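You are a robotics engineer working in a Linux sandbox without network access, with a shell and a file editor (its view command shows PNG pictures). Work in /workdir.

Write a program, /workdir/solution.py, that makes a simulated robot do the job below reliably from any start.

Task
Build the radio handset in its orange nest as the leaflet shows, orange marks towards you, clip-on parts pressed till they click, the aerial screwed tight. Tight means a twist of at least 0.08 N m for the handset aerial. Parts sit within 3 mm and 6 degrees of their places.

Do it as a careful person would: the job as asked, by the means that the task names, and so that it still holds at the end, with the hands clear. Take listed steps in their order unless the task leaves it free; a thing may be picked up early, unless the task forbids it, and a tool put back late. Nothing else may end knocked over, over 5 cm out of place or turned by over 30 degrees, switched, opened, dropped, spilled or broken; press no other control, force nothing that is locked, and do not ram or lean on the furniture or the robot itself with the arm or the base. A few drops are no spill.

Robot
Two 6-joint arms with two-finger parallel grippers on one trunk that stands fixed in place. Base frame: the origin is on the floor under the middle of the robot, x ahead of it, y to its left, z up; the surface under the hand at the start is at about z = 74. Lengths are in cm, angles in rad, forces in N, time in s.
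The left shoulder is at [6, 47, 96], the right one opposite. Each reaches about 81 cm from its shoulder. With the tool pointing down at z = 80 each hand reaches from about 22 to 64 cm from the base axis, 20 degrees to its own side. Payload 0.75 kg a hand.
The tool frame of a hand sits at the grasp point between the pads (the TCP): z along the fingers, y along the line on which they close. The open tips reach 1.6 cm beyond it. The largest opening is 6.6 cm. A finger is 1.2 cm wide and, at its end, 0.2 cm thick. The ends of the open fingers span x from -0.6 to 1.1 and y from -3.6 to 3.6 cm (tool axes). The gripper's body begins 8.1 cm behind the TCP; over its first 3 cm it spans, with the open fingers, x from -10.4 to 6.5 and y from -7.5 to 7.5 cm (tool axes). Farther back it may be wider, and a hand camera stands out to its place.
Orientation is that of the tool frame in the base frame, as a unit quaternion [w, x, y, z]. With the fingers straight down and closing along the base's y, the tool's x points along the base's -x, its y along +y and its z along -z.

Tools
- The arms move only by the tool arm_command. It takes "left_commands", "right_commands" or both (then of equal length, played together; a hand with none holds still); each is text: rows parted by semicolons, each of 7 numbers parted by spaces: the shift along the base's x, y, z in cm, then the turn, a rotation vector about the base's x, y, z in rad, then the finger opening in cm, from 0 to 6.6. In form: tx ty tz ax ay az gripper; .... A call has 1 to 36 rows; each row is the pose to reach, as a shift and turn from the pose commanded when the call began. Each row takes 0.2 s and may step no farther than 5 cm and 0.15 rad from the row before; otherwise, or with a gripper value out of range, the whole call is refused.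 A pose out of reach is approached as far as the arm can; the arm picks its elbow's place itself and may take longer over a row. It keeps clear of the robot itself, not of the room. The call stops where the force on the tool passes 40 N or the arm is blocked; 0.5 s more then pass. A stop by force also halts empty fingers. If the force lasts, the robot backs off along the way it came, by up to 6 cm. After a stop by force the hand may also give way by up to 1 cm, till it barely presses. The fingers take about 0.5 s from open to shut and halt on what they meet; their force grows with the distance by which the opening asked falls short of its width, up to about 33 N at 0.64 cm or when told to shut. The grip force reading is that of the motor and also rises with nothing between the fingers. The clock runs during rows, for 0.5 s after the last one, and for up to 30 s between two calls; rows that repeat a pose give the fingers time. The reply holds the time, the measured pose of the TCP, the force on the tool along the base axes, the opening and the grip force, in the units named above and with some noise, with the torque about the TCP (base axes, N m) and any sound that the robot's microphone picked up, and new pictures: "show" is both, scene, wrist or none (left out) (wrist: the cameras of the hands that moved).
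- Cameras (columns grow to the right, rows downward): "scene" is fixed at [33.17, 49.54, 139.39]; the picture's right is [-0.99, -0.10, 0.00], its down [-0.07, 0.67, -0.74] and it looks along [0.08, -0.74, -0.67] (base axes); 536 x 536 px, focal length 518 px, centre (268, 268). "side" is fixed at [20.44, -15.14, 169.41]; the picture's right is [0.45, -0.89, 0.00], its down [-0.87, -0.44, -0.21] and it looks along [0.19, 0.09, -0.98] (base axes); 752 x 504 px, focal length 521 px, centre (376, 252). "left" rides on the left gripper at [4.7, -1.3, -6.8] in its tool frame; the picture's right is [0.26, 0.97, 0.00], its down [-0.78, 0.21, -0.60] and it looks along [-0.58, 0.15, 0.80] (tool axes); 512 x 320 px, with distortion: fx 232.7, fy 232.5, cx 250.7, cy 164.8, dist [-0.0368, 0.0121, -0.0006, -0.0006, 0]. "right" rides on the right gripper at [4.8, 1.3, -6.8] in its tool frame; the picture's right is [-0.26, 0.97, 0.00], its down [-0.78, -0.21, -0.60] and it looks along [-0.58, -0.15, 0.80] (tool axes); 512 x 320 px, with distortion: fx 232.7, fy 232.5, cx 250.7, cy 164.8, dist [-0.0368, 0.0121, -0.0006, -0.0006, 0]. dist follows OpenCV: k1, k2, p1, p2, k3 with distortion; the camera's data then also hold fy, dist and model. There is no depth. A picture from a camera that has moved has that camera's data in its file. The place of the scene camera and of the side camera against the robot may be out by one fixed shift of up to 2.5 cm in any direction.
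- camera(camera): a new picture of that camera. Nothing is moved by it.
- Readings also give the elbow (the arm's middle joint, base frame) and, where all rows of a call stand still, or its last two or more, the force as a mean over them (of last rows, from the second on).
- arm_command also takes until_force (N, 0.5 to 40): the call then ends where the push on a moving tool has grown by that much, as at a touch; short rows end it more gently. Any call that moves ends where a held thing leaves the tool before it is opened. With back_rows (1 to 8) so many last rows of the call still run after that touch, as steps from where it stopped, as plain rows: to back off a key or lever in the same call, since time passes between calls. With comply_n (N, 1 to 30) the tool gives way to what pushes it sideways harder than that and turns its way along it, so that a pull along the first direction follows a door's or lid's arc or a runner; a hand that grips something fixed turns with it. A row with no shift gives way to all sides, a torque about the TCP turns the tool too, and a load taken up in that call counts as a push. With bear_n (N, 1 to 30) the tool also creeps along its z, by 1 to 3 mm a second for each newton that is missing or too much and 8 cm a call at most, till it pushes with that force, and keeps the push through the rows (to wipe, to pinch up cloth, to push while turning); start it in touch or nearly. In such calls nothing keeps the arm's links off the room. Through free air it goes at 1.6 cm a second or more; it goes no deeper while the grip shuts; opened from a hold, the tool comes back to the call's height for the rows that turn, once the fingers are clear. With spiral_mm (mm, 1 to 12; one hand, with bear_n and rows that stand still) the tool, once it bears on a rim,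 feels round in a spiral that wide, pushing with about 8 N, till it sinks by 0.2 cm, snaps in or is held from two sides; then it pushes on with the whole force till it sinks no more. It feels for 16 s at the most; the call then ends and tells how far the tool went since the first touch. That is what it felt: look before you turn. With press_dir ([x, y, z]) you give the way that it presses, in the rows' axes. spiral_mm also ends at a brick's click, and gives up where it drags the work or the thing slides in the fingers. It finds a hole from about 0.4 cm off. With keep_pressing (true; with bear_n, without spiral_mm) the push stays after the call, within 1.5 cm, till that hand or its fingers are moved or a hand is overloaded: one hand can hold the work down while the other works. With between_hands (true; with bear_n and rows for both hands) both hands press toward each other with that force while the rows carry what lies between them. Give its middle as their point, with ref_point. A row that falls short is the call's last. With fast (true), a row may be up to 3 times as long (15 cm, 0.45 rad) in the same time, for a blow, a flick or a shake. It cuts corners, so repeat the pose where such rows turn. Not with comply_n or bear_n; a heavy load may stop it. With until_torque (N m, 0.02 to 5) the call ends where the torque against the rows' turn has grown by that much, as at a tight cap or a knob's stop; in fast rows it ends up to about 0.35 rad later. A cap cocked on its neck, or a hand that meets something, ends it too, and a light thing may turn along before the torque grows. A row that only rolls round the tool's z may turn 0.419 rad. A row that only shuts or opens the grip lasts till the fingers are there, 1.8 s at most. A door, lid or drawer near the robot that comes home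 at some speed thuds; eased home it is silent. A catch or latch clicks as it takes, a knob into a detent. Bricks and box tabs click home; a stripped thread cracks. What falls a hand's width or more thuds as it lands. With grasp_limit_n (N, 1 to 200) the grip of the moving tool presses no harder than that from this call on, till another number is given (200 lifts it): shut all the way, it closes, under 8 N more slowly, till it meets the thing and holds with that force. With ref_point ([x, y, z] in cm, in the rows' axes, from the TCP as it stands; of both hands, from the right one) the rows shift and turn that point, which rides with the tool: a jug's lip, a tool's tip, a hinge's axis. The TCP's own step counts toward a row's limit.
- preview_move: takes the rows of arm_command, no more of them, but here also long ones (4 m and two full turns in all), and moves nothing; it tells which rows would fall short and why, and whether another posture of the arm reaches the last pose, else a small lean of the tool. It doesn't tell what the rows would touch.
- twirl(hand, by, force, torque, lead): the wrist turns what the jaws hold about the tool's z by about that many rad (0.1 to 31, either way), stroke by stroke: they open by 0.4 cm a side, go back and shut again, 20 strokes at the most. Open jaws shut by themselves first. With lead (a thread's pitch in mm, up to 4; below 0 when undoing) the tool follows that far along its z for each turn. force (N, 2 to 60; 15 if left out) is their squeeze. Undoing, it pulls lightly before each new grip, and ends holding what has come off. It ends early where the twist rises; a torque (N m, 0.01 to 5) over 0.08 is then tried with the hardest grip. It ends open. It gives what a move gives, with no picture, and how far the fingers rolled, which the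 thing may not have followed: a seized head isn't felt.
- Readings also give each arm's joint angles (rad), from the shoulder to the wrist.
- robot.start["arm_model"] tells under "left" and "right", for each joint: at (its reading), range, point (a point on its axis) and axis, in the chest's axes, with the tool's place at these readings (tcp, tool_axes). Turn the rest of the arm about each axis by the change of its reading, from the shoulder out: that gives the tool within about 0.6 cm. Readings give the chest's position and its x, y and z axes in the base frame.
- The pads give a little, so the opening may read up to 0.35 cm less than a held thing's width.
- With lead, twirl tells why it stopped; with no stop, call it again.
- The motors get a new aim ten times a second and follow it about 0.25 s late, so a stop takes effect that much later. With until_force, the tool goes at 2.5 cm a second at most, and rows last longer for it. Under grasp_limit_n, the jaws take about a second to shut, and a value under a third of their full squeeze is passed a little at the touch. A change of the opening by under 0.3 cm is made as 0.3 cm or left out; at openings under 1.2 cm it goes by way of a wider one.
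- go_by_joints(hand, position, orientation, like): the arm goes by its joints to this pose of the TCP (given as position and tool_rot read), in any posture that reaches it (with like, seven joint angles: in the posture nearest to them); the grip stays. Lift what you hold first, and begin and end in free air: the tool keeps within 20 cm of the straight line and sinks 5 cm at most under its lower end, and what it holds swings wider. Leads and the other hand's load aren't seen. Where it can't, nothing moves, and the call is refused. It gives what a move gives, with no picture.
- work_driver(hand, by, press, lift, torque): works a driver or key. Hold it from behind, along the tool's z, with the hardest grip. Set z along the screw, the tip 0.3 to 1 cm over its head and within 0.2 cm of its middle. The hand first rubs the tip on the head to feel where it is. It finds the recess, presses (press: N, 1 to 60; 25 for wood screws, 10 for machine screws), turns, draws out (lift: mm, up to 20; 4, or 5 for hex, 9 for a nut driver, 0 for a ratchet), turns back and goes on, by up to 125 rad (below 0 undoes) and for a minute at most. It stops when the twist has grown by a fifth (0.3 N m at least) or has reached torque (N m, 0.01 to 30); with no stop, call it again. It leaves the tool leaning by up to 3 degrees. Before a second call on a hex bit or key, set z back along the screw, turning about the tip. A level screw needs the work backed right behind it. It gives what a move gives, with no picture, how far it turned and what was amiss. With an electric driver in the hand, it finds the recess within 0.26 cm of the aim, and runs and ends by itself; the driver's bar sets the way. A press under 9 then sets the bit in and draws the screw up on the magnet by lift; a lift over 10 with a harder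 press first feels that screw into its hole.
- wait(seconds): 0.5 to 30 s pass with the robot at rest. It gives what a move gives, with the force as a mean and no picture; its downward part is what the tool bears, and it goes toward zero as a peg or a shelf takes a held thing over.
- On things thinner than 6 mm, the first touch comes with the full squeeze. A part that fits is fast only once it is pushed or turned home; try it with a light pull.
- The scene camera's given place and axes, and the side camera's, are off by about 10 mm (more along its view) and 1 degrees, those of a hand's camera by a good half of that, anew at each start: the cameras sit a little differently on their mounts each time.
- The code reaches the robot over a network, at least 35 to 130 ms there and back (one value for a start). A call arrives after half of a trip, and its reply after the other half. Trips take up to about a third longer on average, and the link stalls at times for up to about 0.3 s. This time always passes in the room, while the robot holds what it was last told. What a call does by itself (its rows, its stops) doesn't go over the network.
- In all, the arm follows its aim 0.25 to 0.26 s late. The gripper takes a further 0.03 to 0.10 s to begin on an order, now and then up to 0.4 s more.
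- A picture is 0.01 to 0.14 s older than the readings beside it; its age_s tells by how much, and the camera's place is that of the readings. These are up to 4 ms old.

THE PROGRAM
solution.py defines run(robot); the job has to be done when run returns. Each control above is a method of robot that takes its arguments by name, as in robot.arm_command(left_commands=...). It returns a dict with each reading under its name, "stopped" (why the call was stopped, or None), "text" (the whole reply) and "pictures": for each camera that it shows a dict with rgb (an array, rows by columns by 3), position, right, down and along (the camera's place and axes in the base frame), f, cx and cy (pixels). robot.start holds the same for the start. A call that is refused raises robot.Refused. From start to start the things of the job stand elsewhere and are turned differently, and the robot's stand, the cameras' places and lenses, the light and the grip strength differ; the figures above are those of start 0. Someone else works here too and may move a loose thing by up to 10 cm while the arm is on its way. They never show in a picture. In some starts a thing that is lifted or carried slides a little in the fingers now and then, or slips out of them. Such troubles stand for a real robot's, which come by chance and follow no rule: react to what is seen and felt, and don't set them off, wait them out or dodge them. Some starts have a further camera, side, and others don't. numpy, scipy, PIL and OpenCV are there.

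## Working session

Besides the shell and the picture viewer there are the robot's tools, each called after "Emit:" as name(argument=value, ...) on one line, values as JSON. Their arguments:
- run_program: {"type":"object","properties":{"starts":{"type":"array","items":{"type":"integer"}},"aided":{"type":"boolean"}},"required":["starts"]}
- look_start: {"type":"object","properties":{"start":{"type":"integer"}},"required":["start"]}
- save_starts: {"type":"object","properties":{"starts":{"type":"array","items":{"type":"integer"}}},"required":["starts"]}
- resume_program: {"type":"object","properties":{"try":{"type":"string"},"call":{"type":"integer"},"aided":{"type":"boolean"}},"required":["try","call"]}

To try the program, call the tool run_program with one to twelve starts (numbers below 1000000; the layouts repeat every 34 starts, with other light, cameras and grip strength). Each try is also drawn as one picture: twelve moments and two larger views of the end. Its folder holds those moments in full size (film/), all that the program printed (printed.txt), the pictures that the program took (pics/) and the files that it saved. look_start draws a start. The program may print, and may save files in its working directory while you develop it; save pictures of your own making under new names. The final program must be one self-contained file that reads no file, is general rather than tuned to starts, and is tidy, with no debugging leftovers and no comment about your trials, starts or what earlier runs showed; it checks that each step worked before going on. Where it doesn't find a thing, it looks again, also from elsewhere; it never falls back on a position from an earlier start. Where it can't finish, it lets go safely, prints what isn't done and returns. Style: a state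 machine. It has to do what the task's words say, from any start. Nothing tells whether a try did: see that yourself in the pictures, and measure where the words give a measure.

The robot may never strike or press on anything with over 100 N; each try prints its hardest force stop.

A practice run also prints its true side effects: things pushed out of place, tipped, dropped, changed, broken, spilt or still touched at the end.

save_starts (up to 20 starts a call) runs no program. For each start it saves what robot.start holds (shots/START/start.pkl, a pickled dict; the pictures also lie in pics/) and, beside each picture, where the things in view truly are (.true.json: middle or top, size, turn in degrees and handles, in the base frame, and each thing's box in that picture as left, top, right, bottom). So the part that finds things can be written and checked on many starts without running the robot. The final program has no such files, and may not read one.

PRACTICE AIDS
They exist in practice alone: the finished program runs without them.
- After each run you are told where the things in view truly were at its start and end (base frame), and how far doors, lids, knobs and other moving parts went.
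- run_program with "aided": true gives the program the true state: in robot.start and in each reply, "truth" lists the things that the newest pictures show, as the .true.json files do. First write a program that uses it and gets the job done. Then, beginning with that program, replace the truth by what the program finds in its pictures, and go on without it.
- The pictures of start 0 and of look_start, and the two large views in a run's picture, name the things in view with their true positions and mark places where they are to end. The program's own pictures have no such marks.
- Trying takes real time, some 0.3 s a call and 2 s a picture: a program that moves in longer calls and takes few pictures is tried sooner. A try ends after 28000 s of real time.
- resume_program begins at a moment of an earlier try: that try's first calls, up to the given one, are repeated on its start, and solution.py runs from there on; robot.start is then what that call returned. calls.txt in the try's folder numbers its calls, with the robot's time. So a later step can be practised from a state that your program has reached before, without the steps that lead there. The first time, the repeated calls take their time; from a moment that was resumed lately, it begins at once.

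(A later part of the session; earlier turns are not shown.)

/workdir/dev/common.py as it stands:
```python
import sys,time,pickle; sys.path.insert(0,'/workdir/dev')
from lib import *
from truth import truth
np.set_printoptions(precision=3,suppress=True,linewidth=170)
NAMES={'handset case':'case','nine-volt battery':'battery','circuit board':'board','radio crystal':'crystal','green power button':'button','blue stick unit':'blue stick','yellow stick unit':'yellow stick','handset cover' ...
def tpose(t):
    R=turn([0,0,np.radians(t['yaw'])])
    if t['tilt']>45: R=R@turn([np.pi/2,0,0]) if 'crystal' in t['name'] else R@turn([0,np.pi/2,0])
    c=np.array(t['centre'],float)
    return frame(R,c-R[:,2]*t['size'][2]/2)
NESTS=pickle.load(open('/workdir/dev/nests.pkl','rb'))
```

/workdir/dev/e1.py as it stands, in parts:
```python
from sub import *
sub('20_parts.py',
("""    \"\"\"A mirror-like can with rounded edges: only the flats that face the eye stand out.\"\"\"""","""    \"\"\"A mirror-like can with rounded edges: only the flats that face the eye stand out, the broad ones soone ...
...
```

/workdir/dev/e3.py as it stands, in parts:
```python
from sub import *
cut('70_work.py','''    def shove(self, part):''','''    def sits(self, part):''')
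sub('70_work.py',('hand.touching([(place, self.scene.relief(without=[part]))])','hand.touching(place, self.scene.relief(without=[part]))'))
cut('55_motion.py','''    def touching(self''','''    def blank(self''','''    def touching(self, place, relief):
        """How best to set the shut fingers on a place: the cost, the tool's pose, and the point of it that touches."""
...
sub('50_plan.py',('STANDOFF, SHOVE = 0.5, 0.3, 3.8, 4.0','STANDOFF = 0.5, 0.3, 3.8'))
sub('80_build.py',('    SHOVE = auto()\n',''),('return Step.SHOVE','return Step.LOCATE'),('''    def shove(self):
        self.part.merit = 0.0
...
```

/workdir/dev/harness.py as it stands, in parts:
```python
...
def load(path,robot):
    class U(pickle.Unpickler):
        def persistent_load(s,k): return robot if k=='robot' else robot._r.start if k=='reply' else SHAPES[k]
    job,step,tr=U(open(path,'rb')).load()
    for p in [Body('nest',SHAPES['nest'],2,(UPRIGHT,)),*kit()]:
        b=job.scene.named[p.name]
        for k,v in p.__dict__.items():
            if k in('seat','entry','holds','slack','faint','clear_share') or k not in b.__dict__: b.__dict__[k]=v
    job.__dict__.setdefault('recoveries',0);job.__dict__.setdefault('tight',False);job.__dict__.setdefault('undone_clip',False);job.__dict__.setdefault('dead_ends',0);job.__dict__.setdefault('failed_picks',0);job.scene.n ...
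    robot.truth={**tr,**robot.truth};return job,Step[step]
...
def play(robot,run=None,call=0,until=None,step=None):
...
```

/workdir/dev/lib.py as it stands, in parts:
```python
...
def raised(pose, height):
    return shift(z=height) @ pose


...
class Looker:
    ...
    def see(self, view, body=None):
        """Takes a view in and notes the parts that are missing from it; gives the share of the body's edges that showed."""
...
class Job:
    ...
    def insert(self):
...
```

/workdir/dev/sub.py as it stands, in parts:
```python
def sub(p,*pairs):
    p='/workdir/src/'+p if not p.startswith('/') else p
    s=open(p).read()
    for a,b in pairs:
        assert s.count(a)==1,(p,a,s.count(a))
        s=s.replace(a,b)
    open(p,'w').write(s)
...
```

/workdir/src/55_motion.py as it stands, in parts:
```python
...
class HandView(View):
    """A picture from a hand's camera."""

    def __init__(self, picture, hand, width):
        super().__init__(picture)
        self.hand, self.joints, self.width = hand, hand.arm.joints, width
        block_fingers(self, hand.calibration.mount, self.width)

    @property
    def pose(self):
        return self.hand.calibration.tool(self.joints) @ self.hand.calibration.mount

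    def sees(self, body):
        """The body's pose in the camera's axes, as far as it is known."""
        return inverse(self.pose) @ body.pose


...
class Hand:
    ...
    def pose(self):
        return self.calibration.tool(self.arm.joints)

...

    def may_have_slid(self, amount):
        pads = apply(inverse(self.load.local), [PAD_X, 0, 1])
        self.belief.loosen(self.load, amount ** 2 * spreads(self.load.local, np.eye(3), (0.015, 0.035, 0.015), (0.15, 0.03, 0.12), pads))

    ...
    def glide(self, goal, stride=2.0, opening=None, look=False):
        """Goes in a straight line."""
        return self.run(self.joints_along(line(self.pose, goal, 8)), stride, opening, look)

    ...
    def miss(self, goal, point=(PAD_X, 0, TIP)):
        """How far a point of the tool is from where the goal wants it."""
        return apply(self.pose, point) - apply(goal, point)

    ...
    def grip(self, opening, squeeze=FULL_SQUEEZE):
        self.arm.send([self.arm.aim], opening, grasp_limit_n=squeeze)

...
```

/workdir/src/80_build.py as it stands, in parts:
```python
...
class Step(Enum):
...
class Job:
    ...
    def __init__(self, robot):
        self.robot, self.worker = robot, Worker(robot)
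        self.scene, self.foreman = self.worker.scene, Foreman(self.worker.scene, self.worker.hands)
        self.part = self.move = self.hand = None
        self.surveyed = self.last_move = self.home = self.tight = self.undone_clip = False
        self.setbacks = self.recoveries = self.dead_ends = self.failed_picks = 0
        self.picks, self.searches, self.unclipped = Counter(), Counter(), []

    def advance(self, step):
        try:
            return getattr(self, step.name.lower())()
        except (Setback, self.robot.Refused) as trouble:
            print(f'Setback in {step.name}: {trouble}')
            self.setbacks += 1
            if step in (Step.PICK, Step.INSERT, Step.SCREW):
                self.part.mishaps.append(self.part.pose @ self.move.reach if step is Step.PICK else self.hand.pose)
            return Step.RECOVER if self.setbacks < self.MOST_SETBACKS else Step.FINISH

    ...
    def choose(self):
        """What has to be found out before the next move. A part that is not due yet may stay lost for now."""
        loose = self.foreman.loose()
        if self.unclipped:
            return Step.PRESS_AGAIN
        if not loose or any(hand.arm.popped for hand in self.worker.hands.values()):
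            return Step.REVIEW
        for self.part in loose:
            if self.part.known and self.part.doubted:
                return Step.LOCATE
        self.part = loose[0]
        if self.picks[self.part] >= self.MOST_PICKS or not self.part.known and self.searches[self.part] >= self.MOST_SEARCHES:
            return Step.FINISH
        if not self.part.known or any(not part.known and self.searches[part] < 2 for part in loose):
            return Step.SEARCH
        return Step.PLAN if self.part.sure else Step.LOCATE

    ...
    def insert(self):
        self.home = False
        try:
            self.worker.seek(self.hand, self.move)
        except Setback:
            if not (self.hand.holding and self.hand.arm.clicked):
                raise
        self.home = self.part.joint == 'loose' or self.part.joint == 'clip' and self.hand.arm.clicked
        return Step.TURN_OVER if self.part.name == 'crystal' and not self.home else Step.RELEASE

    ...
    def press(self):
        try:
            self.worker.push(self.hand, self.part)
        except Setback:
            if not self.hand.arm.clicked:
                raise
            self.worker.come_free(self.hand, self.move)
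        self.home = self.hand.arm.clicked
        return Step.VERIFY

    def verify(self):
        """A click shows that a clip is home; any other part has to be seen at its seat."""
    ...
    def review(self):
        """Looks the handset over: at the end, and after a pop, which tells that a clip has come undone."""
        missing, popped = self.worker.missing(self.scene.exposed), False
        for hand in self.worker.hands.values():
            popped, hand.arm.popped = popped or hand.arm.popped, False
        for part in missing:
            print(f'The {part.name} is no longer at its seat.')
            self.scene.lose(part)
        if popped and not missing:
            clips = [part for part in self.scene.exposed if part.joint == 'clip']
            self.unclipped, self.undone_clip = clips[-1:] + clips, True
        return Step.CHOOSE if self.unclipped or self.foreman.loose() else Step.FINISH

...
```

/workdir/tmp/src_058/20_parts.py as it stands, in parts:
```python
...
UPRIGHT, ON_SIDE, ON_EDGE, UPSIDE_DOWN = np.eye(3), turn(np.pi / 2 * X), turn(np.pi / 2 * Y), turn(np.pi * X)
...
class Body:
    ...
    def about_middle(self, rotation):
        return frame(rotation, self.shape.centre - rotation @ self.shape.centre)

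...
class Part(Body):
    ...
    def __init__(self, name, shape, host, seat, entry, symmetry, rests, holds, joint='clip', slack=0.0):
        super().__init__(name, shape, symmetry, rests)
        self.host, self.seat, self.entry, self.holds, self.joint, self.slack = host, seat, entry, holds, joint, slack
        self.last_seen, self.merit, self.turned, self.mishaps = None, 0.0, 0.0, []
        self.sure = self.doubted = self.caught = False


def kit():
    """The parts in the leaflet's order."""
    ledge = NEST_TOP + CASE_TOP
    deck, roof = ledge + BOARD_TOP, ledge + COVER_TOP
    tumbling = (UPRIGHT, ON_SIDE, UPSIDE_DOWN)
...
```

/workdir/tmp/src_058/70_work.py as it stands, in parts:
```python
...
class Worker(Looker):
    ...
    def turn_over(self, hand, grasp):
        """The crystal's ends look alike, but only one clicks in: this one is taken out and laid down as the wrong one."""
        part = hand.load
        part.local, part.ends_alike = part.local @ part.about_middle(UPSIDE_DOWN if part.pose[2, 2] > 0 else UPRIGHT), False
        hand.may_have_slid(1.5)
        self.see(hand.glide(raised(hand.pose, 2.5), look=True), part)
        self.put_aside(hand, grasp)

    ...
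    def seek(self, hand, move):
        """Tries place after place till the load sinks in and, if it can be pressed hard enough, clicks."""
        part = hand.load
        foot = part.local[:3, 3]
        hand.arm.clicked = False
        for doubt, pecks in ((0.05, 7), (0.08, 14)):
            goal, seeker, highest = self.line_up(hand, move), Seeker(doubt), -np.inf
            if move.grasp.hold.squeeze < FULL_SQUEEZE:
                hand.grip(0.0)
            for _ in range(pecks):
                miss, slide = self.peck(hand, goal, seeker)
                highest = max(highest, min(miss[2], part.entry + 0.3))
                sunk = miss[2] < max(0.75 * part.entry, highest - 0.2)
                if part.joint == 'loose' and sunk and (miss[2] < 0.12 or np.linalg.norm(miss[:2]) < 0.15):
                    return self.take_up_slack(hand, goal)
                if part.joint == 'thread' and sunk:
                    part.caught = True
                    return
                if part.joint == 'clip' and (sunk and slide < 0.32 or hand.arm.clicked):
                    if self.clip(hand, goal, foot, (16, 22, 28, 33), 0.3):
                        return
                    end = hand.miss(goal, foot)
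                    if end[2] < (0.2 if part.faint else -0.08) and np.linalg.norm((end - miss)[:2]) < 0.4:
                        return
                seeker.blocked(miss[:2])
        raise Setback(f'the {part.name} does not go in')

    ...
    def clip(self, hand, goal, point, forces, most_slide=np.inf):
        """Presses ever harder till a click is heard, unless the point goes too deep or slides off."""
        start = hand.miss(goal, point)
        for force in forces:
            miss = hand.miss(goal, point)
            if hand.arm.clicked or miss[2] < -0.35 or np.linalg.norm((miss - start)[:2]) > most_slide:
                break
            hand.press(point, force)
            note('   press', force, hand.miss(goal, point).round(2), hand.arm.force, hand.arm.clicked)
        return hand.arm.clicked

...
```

```bash
cd /workdir/dev; cat > e60.py <<'E'
from sub import *
sub('55_motion.py',("""    def may_have_slid(self, amount):""","""    @property
    def wedged(self):
        \"\"\"Whether the fingers have been forced apart, as by a wall that has got between one of them and the load.\"\"\"
        return self.load is not None and self.arm.width > self.held_width + 0.035

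    def may_have_slid(self, amount):"""))
sub('70_work.py',
("""                hand.grip(0.0)
            for _ in range(pecks):""","""                hand.grip(0.0)
            hand.held_width = hand.arm.width
            for _ in range(pecks):"""),
("""                    if self.clip(hand, goal, foot, (16, 22, 28, 33), 0.3):
                        return
""","""                    if self.clip(hand, goal, foot, (16, 22, 27) if part.faint else (16, 22, 28, 33), 0.3) or hand.wedged:
                        return
"""),
("""        \"\"\"Presses ever harder till a click is heard, unless the point goes too deep or slides off.\"\"\"""",
 """        \"\"\"Presses ever harder till a click is heard, unless the point goes too deep or slides off, or the fingers are wedged.\"\"\""""),
("""            if hand.arm.clicked or miss[2] < -0.35 or""","""            if hand.arm.clicked or hand.wedged or miss[2] < -0.35 or"""),
("""        \"\"\"The crystal's ends look alike, but only one clicks in: this one is taken out and laid down as the wrong one.\"\"\"
        part = hand.load
        part.local, part.ends_alike = part.local @ part.about_middle(UPSIDE_DOWN if part.pose[2, 2] > 0 else UPRIGHT), False
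        hand.may_have_slid(1.5)
        self.see(hand.glide(raised(hand.pose, 2.5), look=True), part)
""","""        \"\"\"Takes out a crystal that will not click, and lays it down to be fitted by its other end.\"\"\"
        hand.load.stands_on_its_head()
        hand.may_have_slid(1.5)
        self.see(hand.glide(raised(hand.pose, 2.5), look=True), hand.load)
"""))
sub('20_parts.py',("""        self.sure = self.doubted = self.caught = False

""","""        self.sure = self.doubted = self.caught = False

    def stands_on_its_head(self):
        \"\"\"The crystal's ends look alike, but only one clicks in: the one that is down now is known to be the other.\"\"\"
        self.local, self.ends_alike = self.local @ self.about_middle(UPSIDE_DOWN if self.pose[2, 2] > 0 else UPRIGHT), False

"""))
sub('80_build.py',
("""        return Step.TURN_OVER if self.part.name == 'crystal' and not self.home else Step.RELEASE""",
 """        return Step.TURN_OVER if self.part.name == 'crystal' and not (self.home or self.hand.wedged) else Step.RELEASE"""),
("""        self.home = self.hand.arm.clicked
        return Step.VERIFY""","""        self.home = self.hand.arm.clicked
        if self.part.name == 'crystal' and not self.home:
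            self.part.stands_on_its_head()
        return Step.VERIFY"""),
("""self.tight = self.undone_clip = False""","""self.tight = self.undone_clip = self.misfit = False"""),
("""            self.setbacks += 1
""","""            self.setbacks += 1
            self.misfit |= step is Step.INSERT and self.hand.holding
"""),
("""        if not loose or any(""","""        if not loose or self.misfit or any("""),
("""        \"\"\"Looks the handset over: at the end, and after a pop, which tells that a clip has come undone.\"\"\"
        missing, popped = self.worker.missing(self.scene.exposed), False
""","""        \"\"\"Looks the handset over: at the end, when a part would not go in, and after a pop, which tells of a clip come undone.\"\"\"
        self.misfit = False
        missing, popped = self.worker.missing(self.scene.exposed), False
"""))
sub('/workdir/dev/harness.py',("job.__dict__.setdefault('recoveries',0);","job.__dict__.setdefault('recoveries',0);job.__dict__.setdefault('misfit',False);"))
E
python3 e60.py; cd ..; ./build.sh dev; cd dev; OPENBLAS_NUM_THREADS=1 python3 tt.py 058_start117 crystal 2>&1 | cut -c1-200 | head -50; cat tt.py
```

```text
0 SURVEY [38.1, -10.2, 74.4] 147.0 90 | belief False False False alike
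21 LOCATE [38.1, -10.2, 74.4] 147.0 90 | belief [ 0.48 -0.68  0.5 ] [-0.63 -0.78 -0.  ] -39 alike
23 PICK [38.1, -10.2, 74.4] 147.0 90 | belief [ 0.45 -0.7   0.3 ] [-0.63 -0.78 -0.  ] -39 alike
28 INSERT [38.1, -10.2, 74.4] 147.0 90 | belief [ 0.45 -0.72  0.23] [-0.63 -0.78 -0.  ] -39 alike
32 RELEASE [38.1, -10.2, 74.4] 147.0 90 | belief [ 0.46 -0.55  0.27] [-0.63 -0.78 -0.  ] -39 alike
35 LOCATE [38.1, -10.2, 74.4] 147.0 90 | belief [ 0.48 -0.53  0.27] [-0.63 -0.78 -0.  ] -39 alike
36 PICK [38.1, -10.2, 74.4] 147.0 90 | belief [ 0.51 -0.54  0.26] [-0.63 -0.78 -0.  ] -39 alike
42 INSERT [38.1, -10.2, 74.4] 147.0 90 | belief [ 0.53 -0.54  0.24] [-0.63 -0.78 -0.  ] -39 alike
46 RELEASE [38.1, -10.2, 74.4] 147.0 90 | belief [ 0.43 -0.52  0.28] [-0.57 -0.82 -0.  ] -35 alike
49 LOCATE [38.1, -10.2, 74.4] 147.0 90 | belief [ 0.45 -0.51  0.28] [-0.57 -0.82 -0.  ] -35 alike
51 PICK [38.1, -10.2, 74.4] 147.0 90 | belief [ 0.28 -0.31  0.25] [-0.57 -0.82 -0.  ] -35 alike
56 INSERT [38.1, -10.2, 74.4] 147.0 90 | belief [ 0.28 -0.3   0.25] [-0.57 -0.82 -0.  ] -35 alike
62 RELEASE [38.1, -10.2, 74.4] 147.0 90 | belief [ 0.35 -0.31  0.22] [-0.57 -0.82 -0.  ] -34 alike
65 LOCATE [38.1, -10.2, 74.4] 147.0 90 | belief [ 0.33 -0.28  0.23] [-0.56 -0.83 -0.  ] -34 alike
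68 PICK [38.1, -10.2, 74.4] 147.0 90 | belief [ 0.28 -0.31  0.15] [-0.56 -0.83 -0.  ] -34 alike
74 LAY [38.2, -10.0, 76.0] 147.0 90 | belief [ 0.29 -0.37  0.17] [-0.56 -0.83  0.04] 146 alike
79 LOCATE [33.9, -15.9, 74.4] -119.0 90 | belief [ 0.05 -0.57  0.18] [ 0.88 -0.48 -0.  ] -119 alike
81 PICK [33.9, -15.9, 74.4] -119.0 90 | belief [ 0.15 -0.38  0.18] [ 0.88 -0.47 -0.  ] -118 alike
86 LAY [34.0, -16.0, 75.9] -117.0 88 | belief [ 0.16 -0.48  0.12] [ 0.88 -0.47 -0.02] -118 alike
91 LOCATE [33.8, -16.0, 74.4] -134.0 90 | belief [ 0.25 -0.39  0.15] [ 0.71 -0.71  0.  ] -135 alike
93 PICK [33.8, -16.0, 74.4] -134.0 90 | belief [ 0.17 -0.36  0.12] [ 0.7  -0.71  0.  ] -135 alike
98 INSERT [33.5, -16.1, 75.7] -134.0 90 | belief [ 0.21 -0.42  0.14] [-0.71  0.71  0.  ] 45 alike
105 TURN_OVER [47.7, -8.0, 77.7] -90.0 180 | belief [ 0.44 -0.53  0.01] [-0.02  0.   -1.  ] 89 alike
111 LOCATE [33.8, -15.9, 74.4] -119.0 90 | belief [ 0.21 -0.48  0.1 ] [-0.87  0.5  -0.  ] 60 
113 PICK [33.8, -15.9, 74.4] -119.0 90 | belief [ 0.16 -0.43  0.07] [-0.87  0.5  -0.  ] 60 
118 LAY [33.8, -16.2, 75.8] -120.0 90 | belief [ 0.22 -0.42  0.04] [-0.86  0.51  0.04] 60 
123 LOCATE [34.1, -16.0, 74.4] 60.0 90 | belief [ 0.01 -0.5   0.1 ] [ 0.86 -0.5  -0.  ] -120 
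125 PICK [34.1, -16.0, 74.4] 60.0 90 | belief [ 0.11 -0.3   0.08] [ 0.87 -0.49 -0.  ] -119 
130 INSERT [33.9, -15.9, 75.8] 60.0 90 | belief [ 0.14 -0.37  0.03] [ 0.87 -0.5  -0.  ] 60 
137 TURN_OVER [47.7, -8.1, 77.8] 90.0 1 | belief [ 0.52 -0.41 -0.09] [0.02 0.   1.  ] 90 
143 LOCATE [33.9, -16.1, 74.4] 61.0 90 | belief [ 0.19 -0.44  0.05] [-0.87  0.5  -0.  ] 60 
145 PICK [33.9, -16.1, 74.4] 61.0 90 | belief [ 0.14 -0.41  0.01] [-0.86  0.51 -0.  ] 59 
150 INSERT [33.9, -16.4, 75.7] 61.0 90 | belief [ 0.21 -0.29  0.02] [-0.87  0.49 -0.01] 60 
159 TURN_OVER [47.7, -8.1, 77.7] -91.0 179 | belief [ 0.46 -0.46 -0.08] [ 0.01 -0.01  1.  ] -91 
166 LOCATE [33.8, -16.3, 74.4] 0.0 90 | belief [ 0.32 -0.24  0.04] [-0.04 -1.   -0.  ] -2 
168 PICK [33.8, -16.3, 74.4] 0.0 90 | belief [ 0.2  -0.3   0.04] [-0.03 -1.   -0.  ] -2 
173 INSERT [33.4, -16.0, 75.7] 1.0 90 | belief [ 0.24 -0.52  0.03] [ 0. -1. -0.] 0 
179 RELEASE [47.8, -8.1, 77.7] 90.0 0 | belief [ 0.44 -0.37  0.12] [ 0. -0.  1.] 89 
182 LOCATE [47.8, -8.0, 77.7] 89.0 0 | belief [ 0.29 -0.47  0.01] [ 0. -0.  1.] 89 
185 PICK [47.8, -8.0, 77.7] 89.0 0 | belief [ 0.31 -0.48  0.02] [ 0. -0.  1.] 89 
192 LAY [47.8, -8.0, 77.7] 89.0 0 | belief [ 0.3  -0.47  0.03] [ 0. -0.  1.] 89 
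197 PICK [47.8, -8.0, 77.7] 89.0 0 | belief [ 0.3  -0.48  0.03] [ 0. -0.  1.] 89 
203 INSERT [47.8, -8.0, 77.7] 89.0 0 | belief [ 0.3  -0.48  0.03] [ 0. -0.  1.] 89 
210 RELEASE [47.7, -7.9, 77.7] 89.0 0 | belief [ 0.38 -0.62  0.04] [ 0. -0.  1.] 89 
213 LOCATE [47.7, -7.9, 77.7] 89.0 0 | belief [ 0.37 -0.61  0.03] [ 0. -0.  1.] 89 
214 PICK [47.7, -7.9, 77.7] 89.0 0 | belief [ 0.37 -0.61  0.03] [ 0. -0.  1.] 89 
221 INSERT [47.7, -7.9, 77.7] 89.0 0 | belief [ 0.37 -0.61  0.03] [ 0. -0.  1.] 89 
231 RELEASE [47.8, -7.9, 77.7] 89.0 0 | belief [ 0.26 -0.61  0.03] [ 0. -0.  1.] 89 
234 LOCATE [47.8, -8.0, 77.7] 90.0 0 | belief [ 0.27 -0.51  0.02] [ 0. -0.  1.] 89 
235 PICK [47.8, -8.0, 77.7] 90.0 0 | belief [ 0.27 -0.51  0.02] [ 0. -0.  1.] 89 
# tt.py RUN part [from to] : truth of a part at each checkpoint
import sys,glob,re,pickle
from ck import *
run,name=sys.argv[1:3];a,b=map(int,sys.argv[3:5]) if len(sys.argv)>3 else (0,9999);last=None
for f in sorted(glob.glob(f'/workdir/runs/{run}/ck_*.pkl'),key=lambda f:int(re.findall(r'ck_(\d+)',f)[0])):
    c=int(re.findall(r'ck_(\d+)',f)[0])
    if not a<=c<=b: continue
    job=ck(run,c);t=job.robot.truth.get(name);p=job.scene.named[name]
    class U(pickle.Unpickler):
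        def persistent_load(s,k): return None
    step=U(open(f,'rb')).load()[1]
    if t: print(c,step,t['centre'],t['yaw'],t['tilt'],'| belief',p.known and (p.middle-t['centre']).round(2),p.known and p.pose[:3,2].round(2),p.known and round(np.degrees(heading(p.pose))),'alike' if p.ends_alike else '')
```

```bash
cd /workdir; cat src/68_look.py; sed -n '/== LOCATE crystal/,/== LOCATE button/p' runs/058_start117/notes.txt | grep -v "\[v\|see " | cut -c1-140 | head -120
```

```text
# ---------------------------------------------------------------- looking round


class Looker:
    """Moves the hands' cameras to where they see what is needed."""

    # Where the left camera stands to see the nest, and the bearing of the picture's top; the right one mirrors it.
    NEST_VIEWS = (((-3, 5, 29), -np.pi / 2), ((0, 12, 26), 0.0), ((-16, 9, 25), np.pi))

    def __init__(self, robot):
        self.belief = Belief()
        self.scene = Scene(self.belief)
        self.finder = Finder(self.scene)
        self.hands = {side: Hand(robot, side, self.belief) for side in SIDES}
        self.parked, self.false_leads = set(), []
        self.last_view, self.last_share = None, 0.0

    def park(self, side):
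        hand = self.hands[side]
        if side not in self.parked:
            if self.scene.nest.known:
                hand.travel(hand.parking, self.scene.relief())
            else:
                hand.swing(hand.joints_for(hand.parking))
            self.parked.add(side)

    def use(self, side):
        """One hand, with the other out of its way."""
        self.park('right' if side == 'left' else 'left')
        self.parked.discard(side)
        return self.hands[side]

    def see(self, view, body=None):
        """Takes a view in and notes the parts that are missing from it; gives the share of the body's edges that showed."""
        before = body and body.local  # DEV
        shares = self.scene.take_in(view)
        note('   see', ' '.join(f'{other.name}:{share:.2f}' for other, share in shares.items()), '|', gap(before, body.local).round(2) if body else '')
        for part, share in shares.items():
            if share < 0.2 and not part.fitted and part.carrier is self.scene.nest:
                part.doubted = True
        if view.hand.load in shares:
            view.hand.load_shares.append(shares[view.hand.load])
        self.last_view, self.last_share = view, shares.get(body, 0.0)
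        return self.last_share

    def calibrate(self, side):
        """Shows the nest to a hand's camera from several sides, seeking it first if need be; gives the views."""
        hand, nest, mirror = self.use(side), self.scene.nest, np.array([1, SIDES[side], 1])
        guesses, views, seen = cycle([(46, 0), (44, 12), (44, -12), (54, 0), (38, 0)]), [], 0
        for eye, azimuth in 3 * self.NEST_VIEWS:
            place = nest.pose[:3, 3] if nest.known else np.r_[next(guesses), TABLE]
            view = hand.swing(hand.joints_for(hand.aimed(place + mirror * eye, place, azimuth * SIDES[side])), look=True)
            views.append(view)
            seen += self.see(view, nest) > 0.58 if nest.known else self.finder.find_nest(view)
            if seen >= 2 and len(views) >= 3:
                return views
        raise Setback(f'the {side} camera does not find the nest')

    def viewpoints(self, targets, distance):
        """Hands and tool poses for seeing one of the targets, their cameras' poses, and what speaks against each."""
        relief, sides, tools, cameras, costs = self.scene.relief(), [], [], [], []
        for side, hand in self.hands.items():
            poses, cost = hand.viewpoints(targets, distance, relief)
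            sides += [side] * len(poses)
            tools.append(poses)
            cameras.append(poses @ hand.calibration.mount)
            costs.append(cost + 0.5 * (side in self.parked))
        return sides, np.vstack(tools), np.vstack(cameras), np.concatenate(costs)

    def view_from(self, side, tool):
        return self.use(side).travel(tool, self.scene.relief(), WIDEST, look=True)

    def look_over(self, region, distance, views, most=8):
        """The views, with as many new ones as it takes to show the region sharply."""
        points, lack = self.finder.lack(views, region)
        if not len(points):
            return views
        _, spaced = np.unique((points[:, :2] // 9).astype(int), axis=0, return_inverse=True)
        sides, tools, cameras, costs = self.viewpoints([points[spaced.ravel() == k].mean(axis=0) for k in np.unique(spaced)], distance)
        costs[tools[:, 2, 3] < self.scene.level + 11.5 * (not self.scene.named['aerial'].known)] = np.inf
        gains = np.zeros((len(tools), len(points)))
        for side, hand in self.hands.items():
            blank, mine = hand.blank(WIDEST), np.array(sides) == side
            seen = placed(np.linalg.inv(cameras[mine]), points)
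            gains[mine] = blank.shows(blank.project(seen), 12) * np.minimum(detail(seen), 0.8)
        chosen = []
        while len(chosen) < most and len(tools):
            worth = np.minimum(gains, lack) @ lack
            best = (worth / (4 + costs)).argmax()
            if worth[best] < (1.5 if chosen or views else 0):
                break
            chosen.append(best)
            lack = np.maximum(lack - gains[best], 0)
        views = list(views)
        for k in sorted(chosen, key=lambda k: (sides[k] in self.parked, sides[k], tools[k][0, 3])):
            views.append(self.view_from(sides[k], tools[k]))
            self.see(views[-1])
        return views

    def place(self, part, pose):
        """Takes a part to be where it has been sighted, on the table or on other things."""
        pose = part.nearest(pose, part.pose, by_looks=True) if part.known else pose
        if apply(pose, part.shape.hull)[:, 2].min() < self.scene.level + 0.4:
            self.scene.lay(part, pose)
        else:
            self.scene.put(part, self.scene.nest, pose, spreads(pose, np.eye(3), 0.05, 0.25))

    def pick_out(self, views, parts, region, base=0.0):
        """Finds what it can of the parts in the views, the plainest first."""
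        for part in sorted(parts, key=lambda part: list(TELLS).index(part.name)):
            left = region.copy()
            for _, place in filter(lambda lead: lead[0] is part, self.false_leads):
                left &= ~self.finder.region(place, 1.5)
            sighting = Sighting(np.eye(4)) if part.known else self.finder.find(views, part, left, base)
            if not part.known: note('   find', part.name, round(sighting.merit, 2), round(sighting.lead, 2), apply(sighting.pose, part.shape.centre).round(1))
            if sighting.merit > (0.3 if part.faint else 0.42):
                self.place(part, sighting.pose)

    def search_handset(self, part):
        """Looks for a part that may have been left at its seat, or have fallen on to the handset."""
        seat, views = self.scene.seat_of(part), []
        for _ in range(2):
            views.append(self.close_look(self.scene.nest, raised(self.scene.nest.pose, self.scene.deck), views))
            self.see(views[-1])
        sighting = self.finder.compare(views, part, [raised(seat, height) for height in (0, part.entry)])
        note('   at seat', round(sighting.merit, 2))
        if sighting.merit > 0.55:
            self.place(part, sighting.pose)
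        self.pick_out(views, [part], self.finder.region(self.scene.nest.middle, 8), self.scene.deck)

    def search(self, parts, attempt):
        """Looks for lost parts, first round where each was last seen, then over the whole bench."""
        views = []
        for part in parts:
            if part.last_seen is not None and not part.known:
                region = self.finder.region(part.last_seen, 10 + np.ptp(part.shape.hull, axis=0).max() / 2)
                for most in (1, 4):
                    if not part.known:
                        views = self.look_over(region, 22, views, most)
                        self.pick_out(views, [part], region)
                if not part.known and (attempt > 1 or np.linalg.norm((part.last_seen - self.scene.nest.middle)[:2]) < 12):
                    self.search_handset(part)
        if not all(part.known for part in parts):
            views = self.look_over(self.finder.region(), (22, 19, 25)[attempt % 3], views, 14)
            self.pick_out(views, parts, self.finder.region())

    def close_look(self, part, pose, avoid):
        """A view of a part at this pose, from near by and from elsewhere than the views to avoid."""
        middle = apply(pose, part.shape.centre)
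        for distance in 12.5 + 0.55 * np.ptp(part.shape.hull, axis=0).max() + np.array([0, 4, 9]):
            sides, tools, cameras, costs = self.viewpoints([middle], distance)
            if len(tools):
                break
        else:
            raise Setback(f'no camera gets near the {part.name}')
        ways = unit(cameras[:, :3, 3] - middle)
        lying = part.symmetry == ROUND and abs(pose[2, 2]) < 0.5
        costs += 4 * np.maximum(0, 0.6 - np.abs(ways @ pose[:3, 2])) if lying else 4 * np.abs(ways[:, 2] - 0.93)
        for view in avoid:
            costs += 3 * np.exp(8 * (ways @ unit(view.pose[:3, 3] - middle) - 1))
        sight = middle + ways[:, None] * np.linspace(1.5, 9, 12)[:, None]
        costs += 3 * (sight[..., 2] < self.scene.relief(without=[part]).height(sight, 0.6)).any(axis=1)
        blanks = {side: hand.blank(WIDEST) for side, hand in self.hands.items()}
        corners = placed(np.linalg.inv(cameras) @ pose, part.shape.hull)
        costs += [4 * (1 - blanks[side].shows(blanks[side].project(seen), 8).mean()) for side, seen in zip(sides, corners)]
        return self.view_from(sides[costs.argmin()], tools[costs.argmin()])

    def inspect(self, part):
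        """Makes sure, from near by, where and how a loose part lies; tells whether it is there."""
        pose, views = part.pose, []
        base = max(0.0, apply(pose, part.shape.hull)[:, 2].min() - self.scene.level)
        while len(views) < 3:
            views.append(self.close_look(part, pose, views))
            share = self.see(views[-1], part)
            sighting = self.finder.compare(views, part, [part.pose if share > 0.4 else pose])
            if sighting.merit < 0.6 or part.faint:
                found = self.finder.find(views, part, self.finder.region(part.middle, 3 + np.ptp(part.shape.hull, axis=0).max() / 2), base)
                sighting = self.finder.compare(views, part, [found.pose, sighting.pose]) if found.merit else sighting
            note('   inspect', part.name, round(share, 2), round(sighting.merit, 2), round(sighting.lead, 2), gap(pose, sighting.pose).round(2))
            if sighting.merit > 0.45 and sighting.lead > 0.13 and len(views) > part.faint or sighting.merit < 0.2:
                break
        if sighting.merit < 0.4:
            return False
        if share < 0.58 or not part.alike(sighting.pose, part.pose):
            self.place(part, sighting.pose)
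            self.scene.take_in(views[-1], part)
        part.sure, part.doubted, part.merit = True, False, sighting.merit
        return True
== LOCATE crystal call 65 t 262 cpu 109
   inspect crystal 0.74 0.69 0.69 [-0.01 -1.56 -0.    0.68  0.03  0.76]
   inspect crystal 0.77 0.72 0.72 [-0.01  1.58  0.01 -0.75 -0.2   0.74]
== PLAN crystal call 68 t 280 cpu 115
   plan crystal [('right', 1.2, 0), ('right', 8.8, -53)]
== PICK crystal call 68 t 280 cpu 134
   miss [-0.   -0.11 -0.13]
   width 1.18 of 1.3 miss [-0.03 -0.07 -0.11] 32.8
== LAY crystal call 74 t 314 cpu 137
   miss [-0.07  0.02 -0.05]
== LOCATE crystal call 79 t 325 cpu 140
   inspect crystal 0.64 0.57 0.57 [-2.24  0.01 -2.2  -0.95  0.09  0.79]
   inspect crystal 0.69 0.62 0.62 [-2.22  0.   -2.22 -0.93  0.04  0.69]
== PLAN crystal call 81 t 335 cpu 144
   plan crystal [('right', 1.2, 0), ('right', 8.9, -53)]
== PICK crystal call 81 t 335 cpu 149
   miss [-0.08 -0.05 -0.07]
   width 1.18 of 1.3 miss [-0.05 -0.09 -0.15] 32.9
== LAY crystal call 86 t 352 cpu 151
   miss [ 0.03  0.08 -0.06]
== LOCATE crystal call 91 t 361 cpu 153
   inspect crystal 0.75 0.67 0.67 [ 2.22 -0.   -2.22  0.68  0.09  0.68]
   inspect crystal 0.69 0.67 0.67 [ 2.23  0.01  2.21 -0.73  0.05  0.57]
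== PLAN crystal call 93 t 370 cpu 157
   plan crystal [('right', 9.1, -53)]
== PICK crystal call 93 t 370 cpu 157
   miss [-0.04 -0.13 -0.06]
   width 1.18 of 1.3 miss [-0.11 -0.11 -0.11] 32.8
== INSERT crystal call 98 t 382 cpu 159
   vantage [0.  0.  0.2]
   peck [0. 0.] [0.09 0.02 0.27] [ 0.07 -0.06 -0.02] [ 0.6 -0.4  7.5] False 1.18
   press 16 [ 0.09 -0.07 -0.03] [-1.  -3.9 16. ] False
   press 22 [ 0.1  -0.08 -0.05] [ 1.7  3.8 23.4] False
   press 28 [ 0.12 -0.09 -0.08] [ 1.6  0.2 28.1] False
   press 33 [ 0.12 -0.1  -0.08] [-0.8 -4.1 35.1] False
== TURN_OVER crystal call 105 t 398 cpu 163
   miss [ 0.09  0.13 -0.01]
== LOCATE crystal call 111 t 413 cpu 167
   inspect crystal 0.69 0.76 0.76 [ 2.22  0.   -2.21  0.75 -0.03  0.72]
   inspect crystal 0.79 0.77 0.77 [ 3.14 -0.01  0.01 -0.15  0.54  1.46]
== PLAN crystal call 113 t 420 cpu 171
   plan crystal [('right', 1.2, 0), ('right', 8.8, -53)]
== PICK crystal call 113 t 420 cpu 182
   miss [ 0.   -0.01 -0.05]
   width 1.18 of 1.3 miss [ 0.   -0.02 -0.07] 33.2
== LAY crystal call 118 t 443 cpu 184
   miss [ 0.08 -0.05 -0.11]
== LOCATE crystal call 123 t 456 cpu 186
   inspect crystal 0.68 0.58 0.58 [-2.22  0.01 -2.21 -0.95  0.06  0.78]
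   inspect crystal 0.69 0.65 0.65 [ 0.02 -0.01 -3.13 -0.15  0.44  0.12]
== PLAN crystal call 125 t 464 cpu 190
   plan crystal [('right', 8.9, -53)]
== PICK crystal call 125 t 464 cpu 197
   miss [-0.05  0.02 -0.03]
   width 1.18 of 1.3 miss [-0.07  0.01 -0.07] 33.1
== INSERT crystal call 130 t 483 cpu 199
   vantage [0.  0.  0.2]
   peck [0. 0.] [ 0.   -0.02  0.29] [ 0.08 -0.07  0.07] [2.2 1.2 8.4] False 1.18
   press 16 [ 0.1  -0.08  0.04] [ 0.2  0.3 14.2] False
   press 22 [ 0.1  -0.08  0.03] [-0.8 -0.7 22.7] False
   press 28 [ 0.15 -0.06 -0.01] [-1.5 -0.6 29.7] False
   press 33 [ 0.16 -0.07 -0.02] [-2.  -2.1 35.7] False
== TURN_OVER crystal call 137 t 499 cpu 201
   miss [ 0.17 -0.01 -0.04]
== LOCATE crystal call 143 t 513 cpu 205
   inspect crystal 0.71 0.77 0.77 [ 3.13 -0.03  0.01 -0.09  0.46  1.47]
   inspect crystal 0.75 0.77 0.77 [-0.01  0.01  3.12 -0.16  0.5   0.06]
== PLAN crystal call 145 t 520 cpu 209
   plan crystal [('right', 12.1, 45)]
== PICK crystal call 145 t 520 cpu 219
   miss [-0.05 -0.02 -0.04]
   width 1.18 of 1.3 miss [-0.05 -0.15 -0.02] 32.6
== INSERT crystal call 150 t 543 cpu 222
   vantage [0.  0.  0.2]
   peck [0. 0.] [0.02 0.12 0.35] [0.04 0.12 0.33] [2.  2.5 8.5] False 1.18
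   peck [0. 0.] [ 0.11 -0.08  0.31] [ 0.07 -0.11 -0.02] [1.7 2.9 7.2] False 1.18
   press 16 [ 0.08 -0.12 -0.06] [ 0.1  0.2 16.3] False
   press 22 [ 0.06 -0.12 -0.06] [-1.4 -1.4 23.3] False
   press 28 [ 0.08 -0.12 -0.07] [ 0.8  1.6 29. ] False
   press 33 [ 0.06 -0.13 -0.08] [-2.  -3.2 34.7] False
== TURN_OVER crystal call 159 t 564 cpu 224
   miss [ 0.09  0.01 -0.17]
== LOCATE crystal call 166 t 584 cpu 229
   inspect crystal 0.74 0.77 0.77 [-0.01 -3.11 -0.   -0.13 -0.12  1.6 ]
   inspect crystal 0.46 0.52 0.52 [-0.02  1.62 -0.   -0.79 -0.06  0.78]
== PLAN crystal call 168 t 595 cpu 234
   plan crystal [('right', 9.1, -53)]
== PICK crystal call 168 t 595 cpu 242
   miss [ 0.02 -0.07  0.07]
   width 1.18 of 1.3 miss [-0.05  0.14  0.07] 33.2
== INSERT crystal call 173 t 616 cpu 243
   vantage [0.  0.  0.2]
   peck [0. 0.] [0.11 0.2  0.51] [0.14 0.2  0.48] [-2.7 -4.1 11.5] False 1.18
   peck [0. 0.] [ 0.23 -0.05  0.57] [0.15 0.01 0.27] [1.  0.6 7.4] False 1.18
   HEARD snap
   press 16 [ 0.16 -0.02  0.14] [-1.6 -3.3 16.4] True
== RELEASE crystal call 179 t 632 cpu 246
   seated off [ 0.   -0.    0.   -0.02 -0.02  0.03]
== VERIFY crystal call 182 t 636 cpu 247
>> The crystal is fitted.
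   truth [47.8, -8.0, 77.7] 89.0 0
== LOCATE button call 182 t 636 cpu 247
```

```bash
cd /workdir; cat > solution.py <<'E'
import sys; sys.path.insert(0,'/workdir/dev')
from harness import *
def run(robot): play(robot,'058_start120',91,step='RELEASE',until=lambda j,s: j.scene.named['crystal'].fitted or j.robot.n>200)
E
```

```text
(no output)
```

Emit:
resume_program(try="058_start120", call=91, aided=true)

```text
start 120: the program ran to its end; ended at 620 s after 98 calls; force stops 0; side effects: none; picture: runs/060_start120/film.png
truly, at the start (base frame, cm): handset case middle [29.6, 1.4, 74.8], turned -91.0 degrees; nine-volt battery middle [43.1, -16.9, 74.8], turned -136.0 degrees; circuit board middle [42.2, 17.6, 74.8], turned -3.0 degrees; radio crystal middle [31.0, -24.0, 74.4], turned 177.0 degrees; green power button middle [32.3, 12.8, 74.6], turned 139.0 degrees; blue stick unit middle [47.4, 7.5, 75.3], turned -106.0 degrees; yellow stick unit middle [42.9, -23.9, 75.3], turned -4.0 degrees; handset cover middle [57.6, -2.8, 76.0], turned -106.0 degrees; handset aerial middle [47.7, -22.9, 78.5], turned -56.0 degrees; red lamp lens middle [36.3, 26.7, 74.7], turned 126.0 degrees; blue thumb cap middle [33.1, -16.8, 74.7], turned -126.0 degrees; yellow thumb cap middle [53.9, -14.3, 74.7], turned -57.0 degrees; new white gear middle [40.2, 35.5, 75.1], turned -90.0 degrees
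truly, at the end (base frame, cm): handset case middle [46.7, -3.1, 75.4], turned -90.0 degrees; nine-volt battery middle [46.6, -3.1, 75.8], turned -90.0 degrees; circuit board middle [46.7, -3.1, 76.6], turned -90.0 degrees; radio crystal middle [47.8, -3.1, 77.7], turned -90.0 degrees; green power button middle [32.3, 12.8, 74.6], turned 139.0 degrees; blue stick unit middle [47.4, 7.5, 75.3], turned -106.0 degrees; yellow stick unit middle [42.9, -23.9, 75.3], turned -4.0 degrees; handset cover middle [57.6, -2.8, 76.0], turned -106.0 degrees; handset aerial middle [47.7, -22.9, 78.5], turned -56.0 degrees; red lamp lens middle [36.3, 26.7, 74.7], turned 126.0 degrees; blue thumb cap middle [33.1, -16.8, 74.7], turned -126.0 degrees; yellow thumb cap middle [53.9, -14.3, 74.7], turned -57.0 degrees; red thumb nut middle [47.2, 52.0, 80.3], turned -90.0 degrees; clear bridge middle [47.2, 52.0, 79.1], turned -90.0 degrees; new white gear middle [40.2, 35.5, 75.1], turned -90.0 degrees; handset leaflet middle [77.8, -5.2, 87.3], turned -79.0 degrees
Setback in VERIFY: the crystal is not home
Setback in PICK: the fingers did not close on the crystal
```

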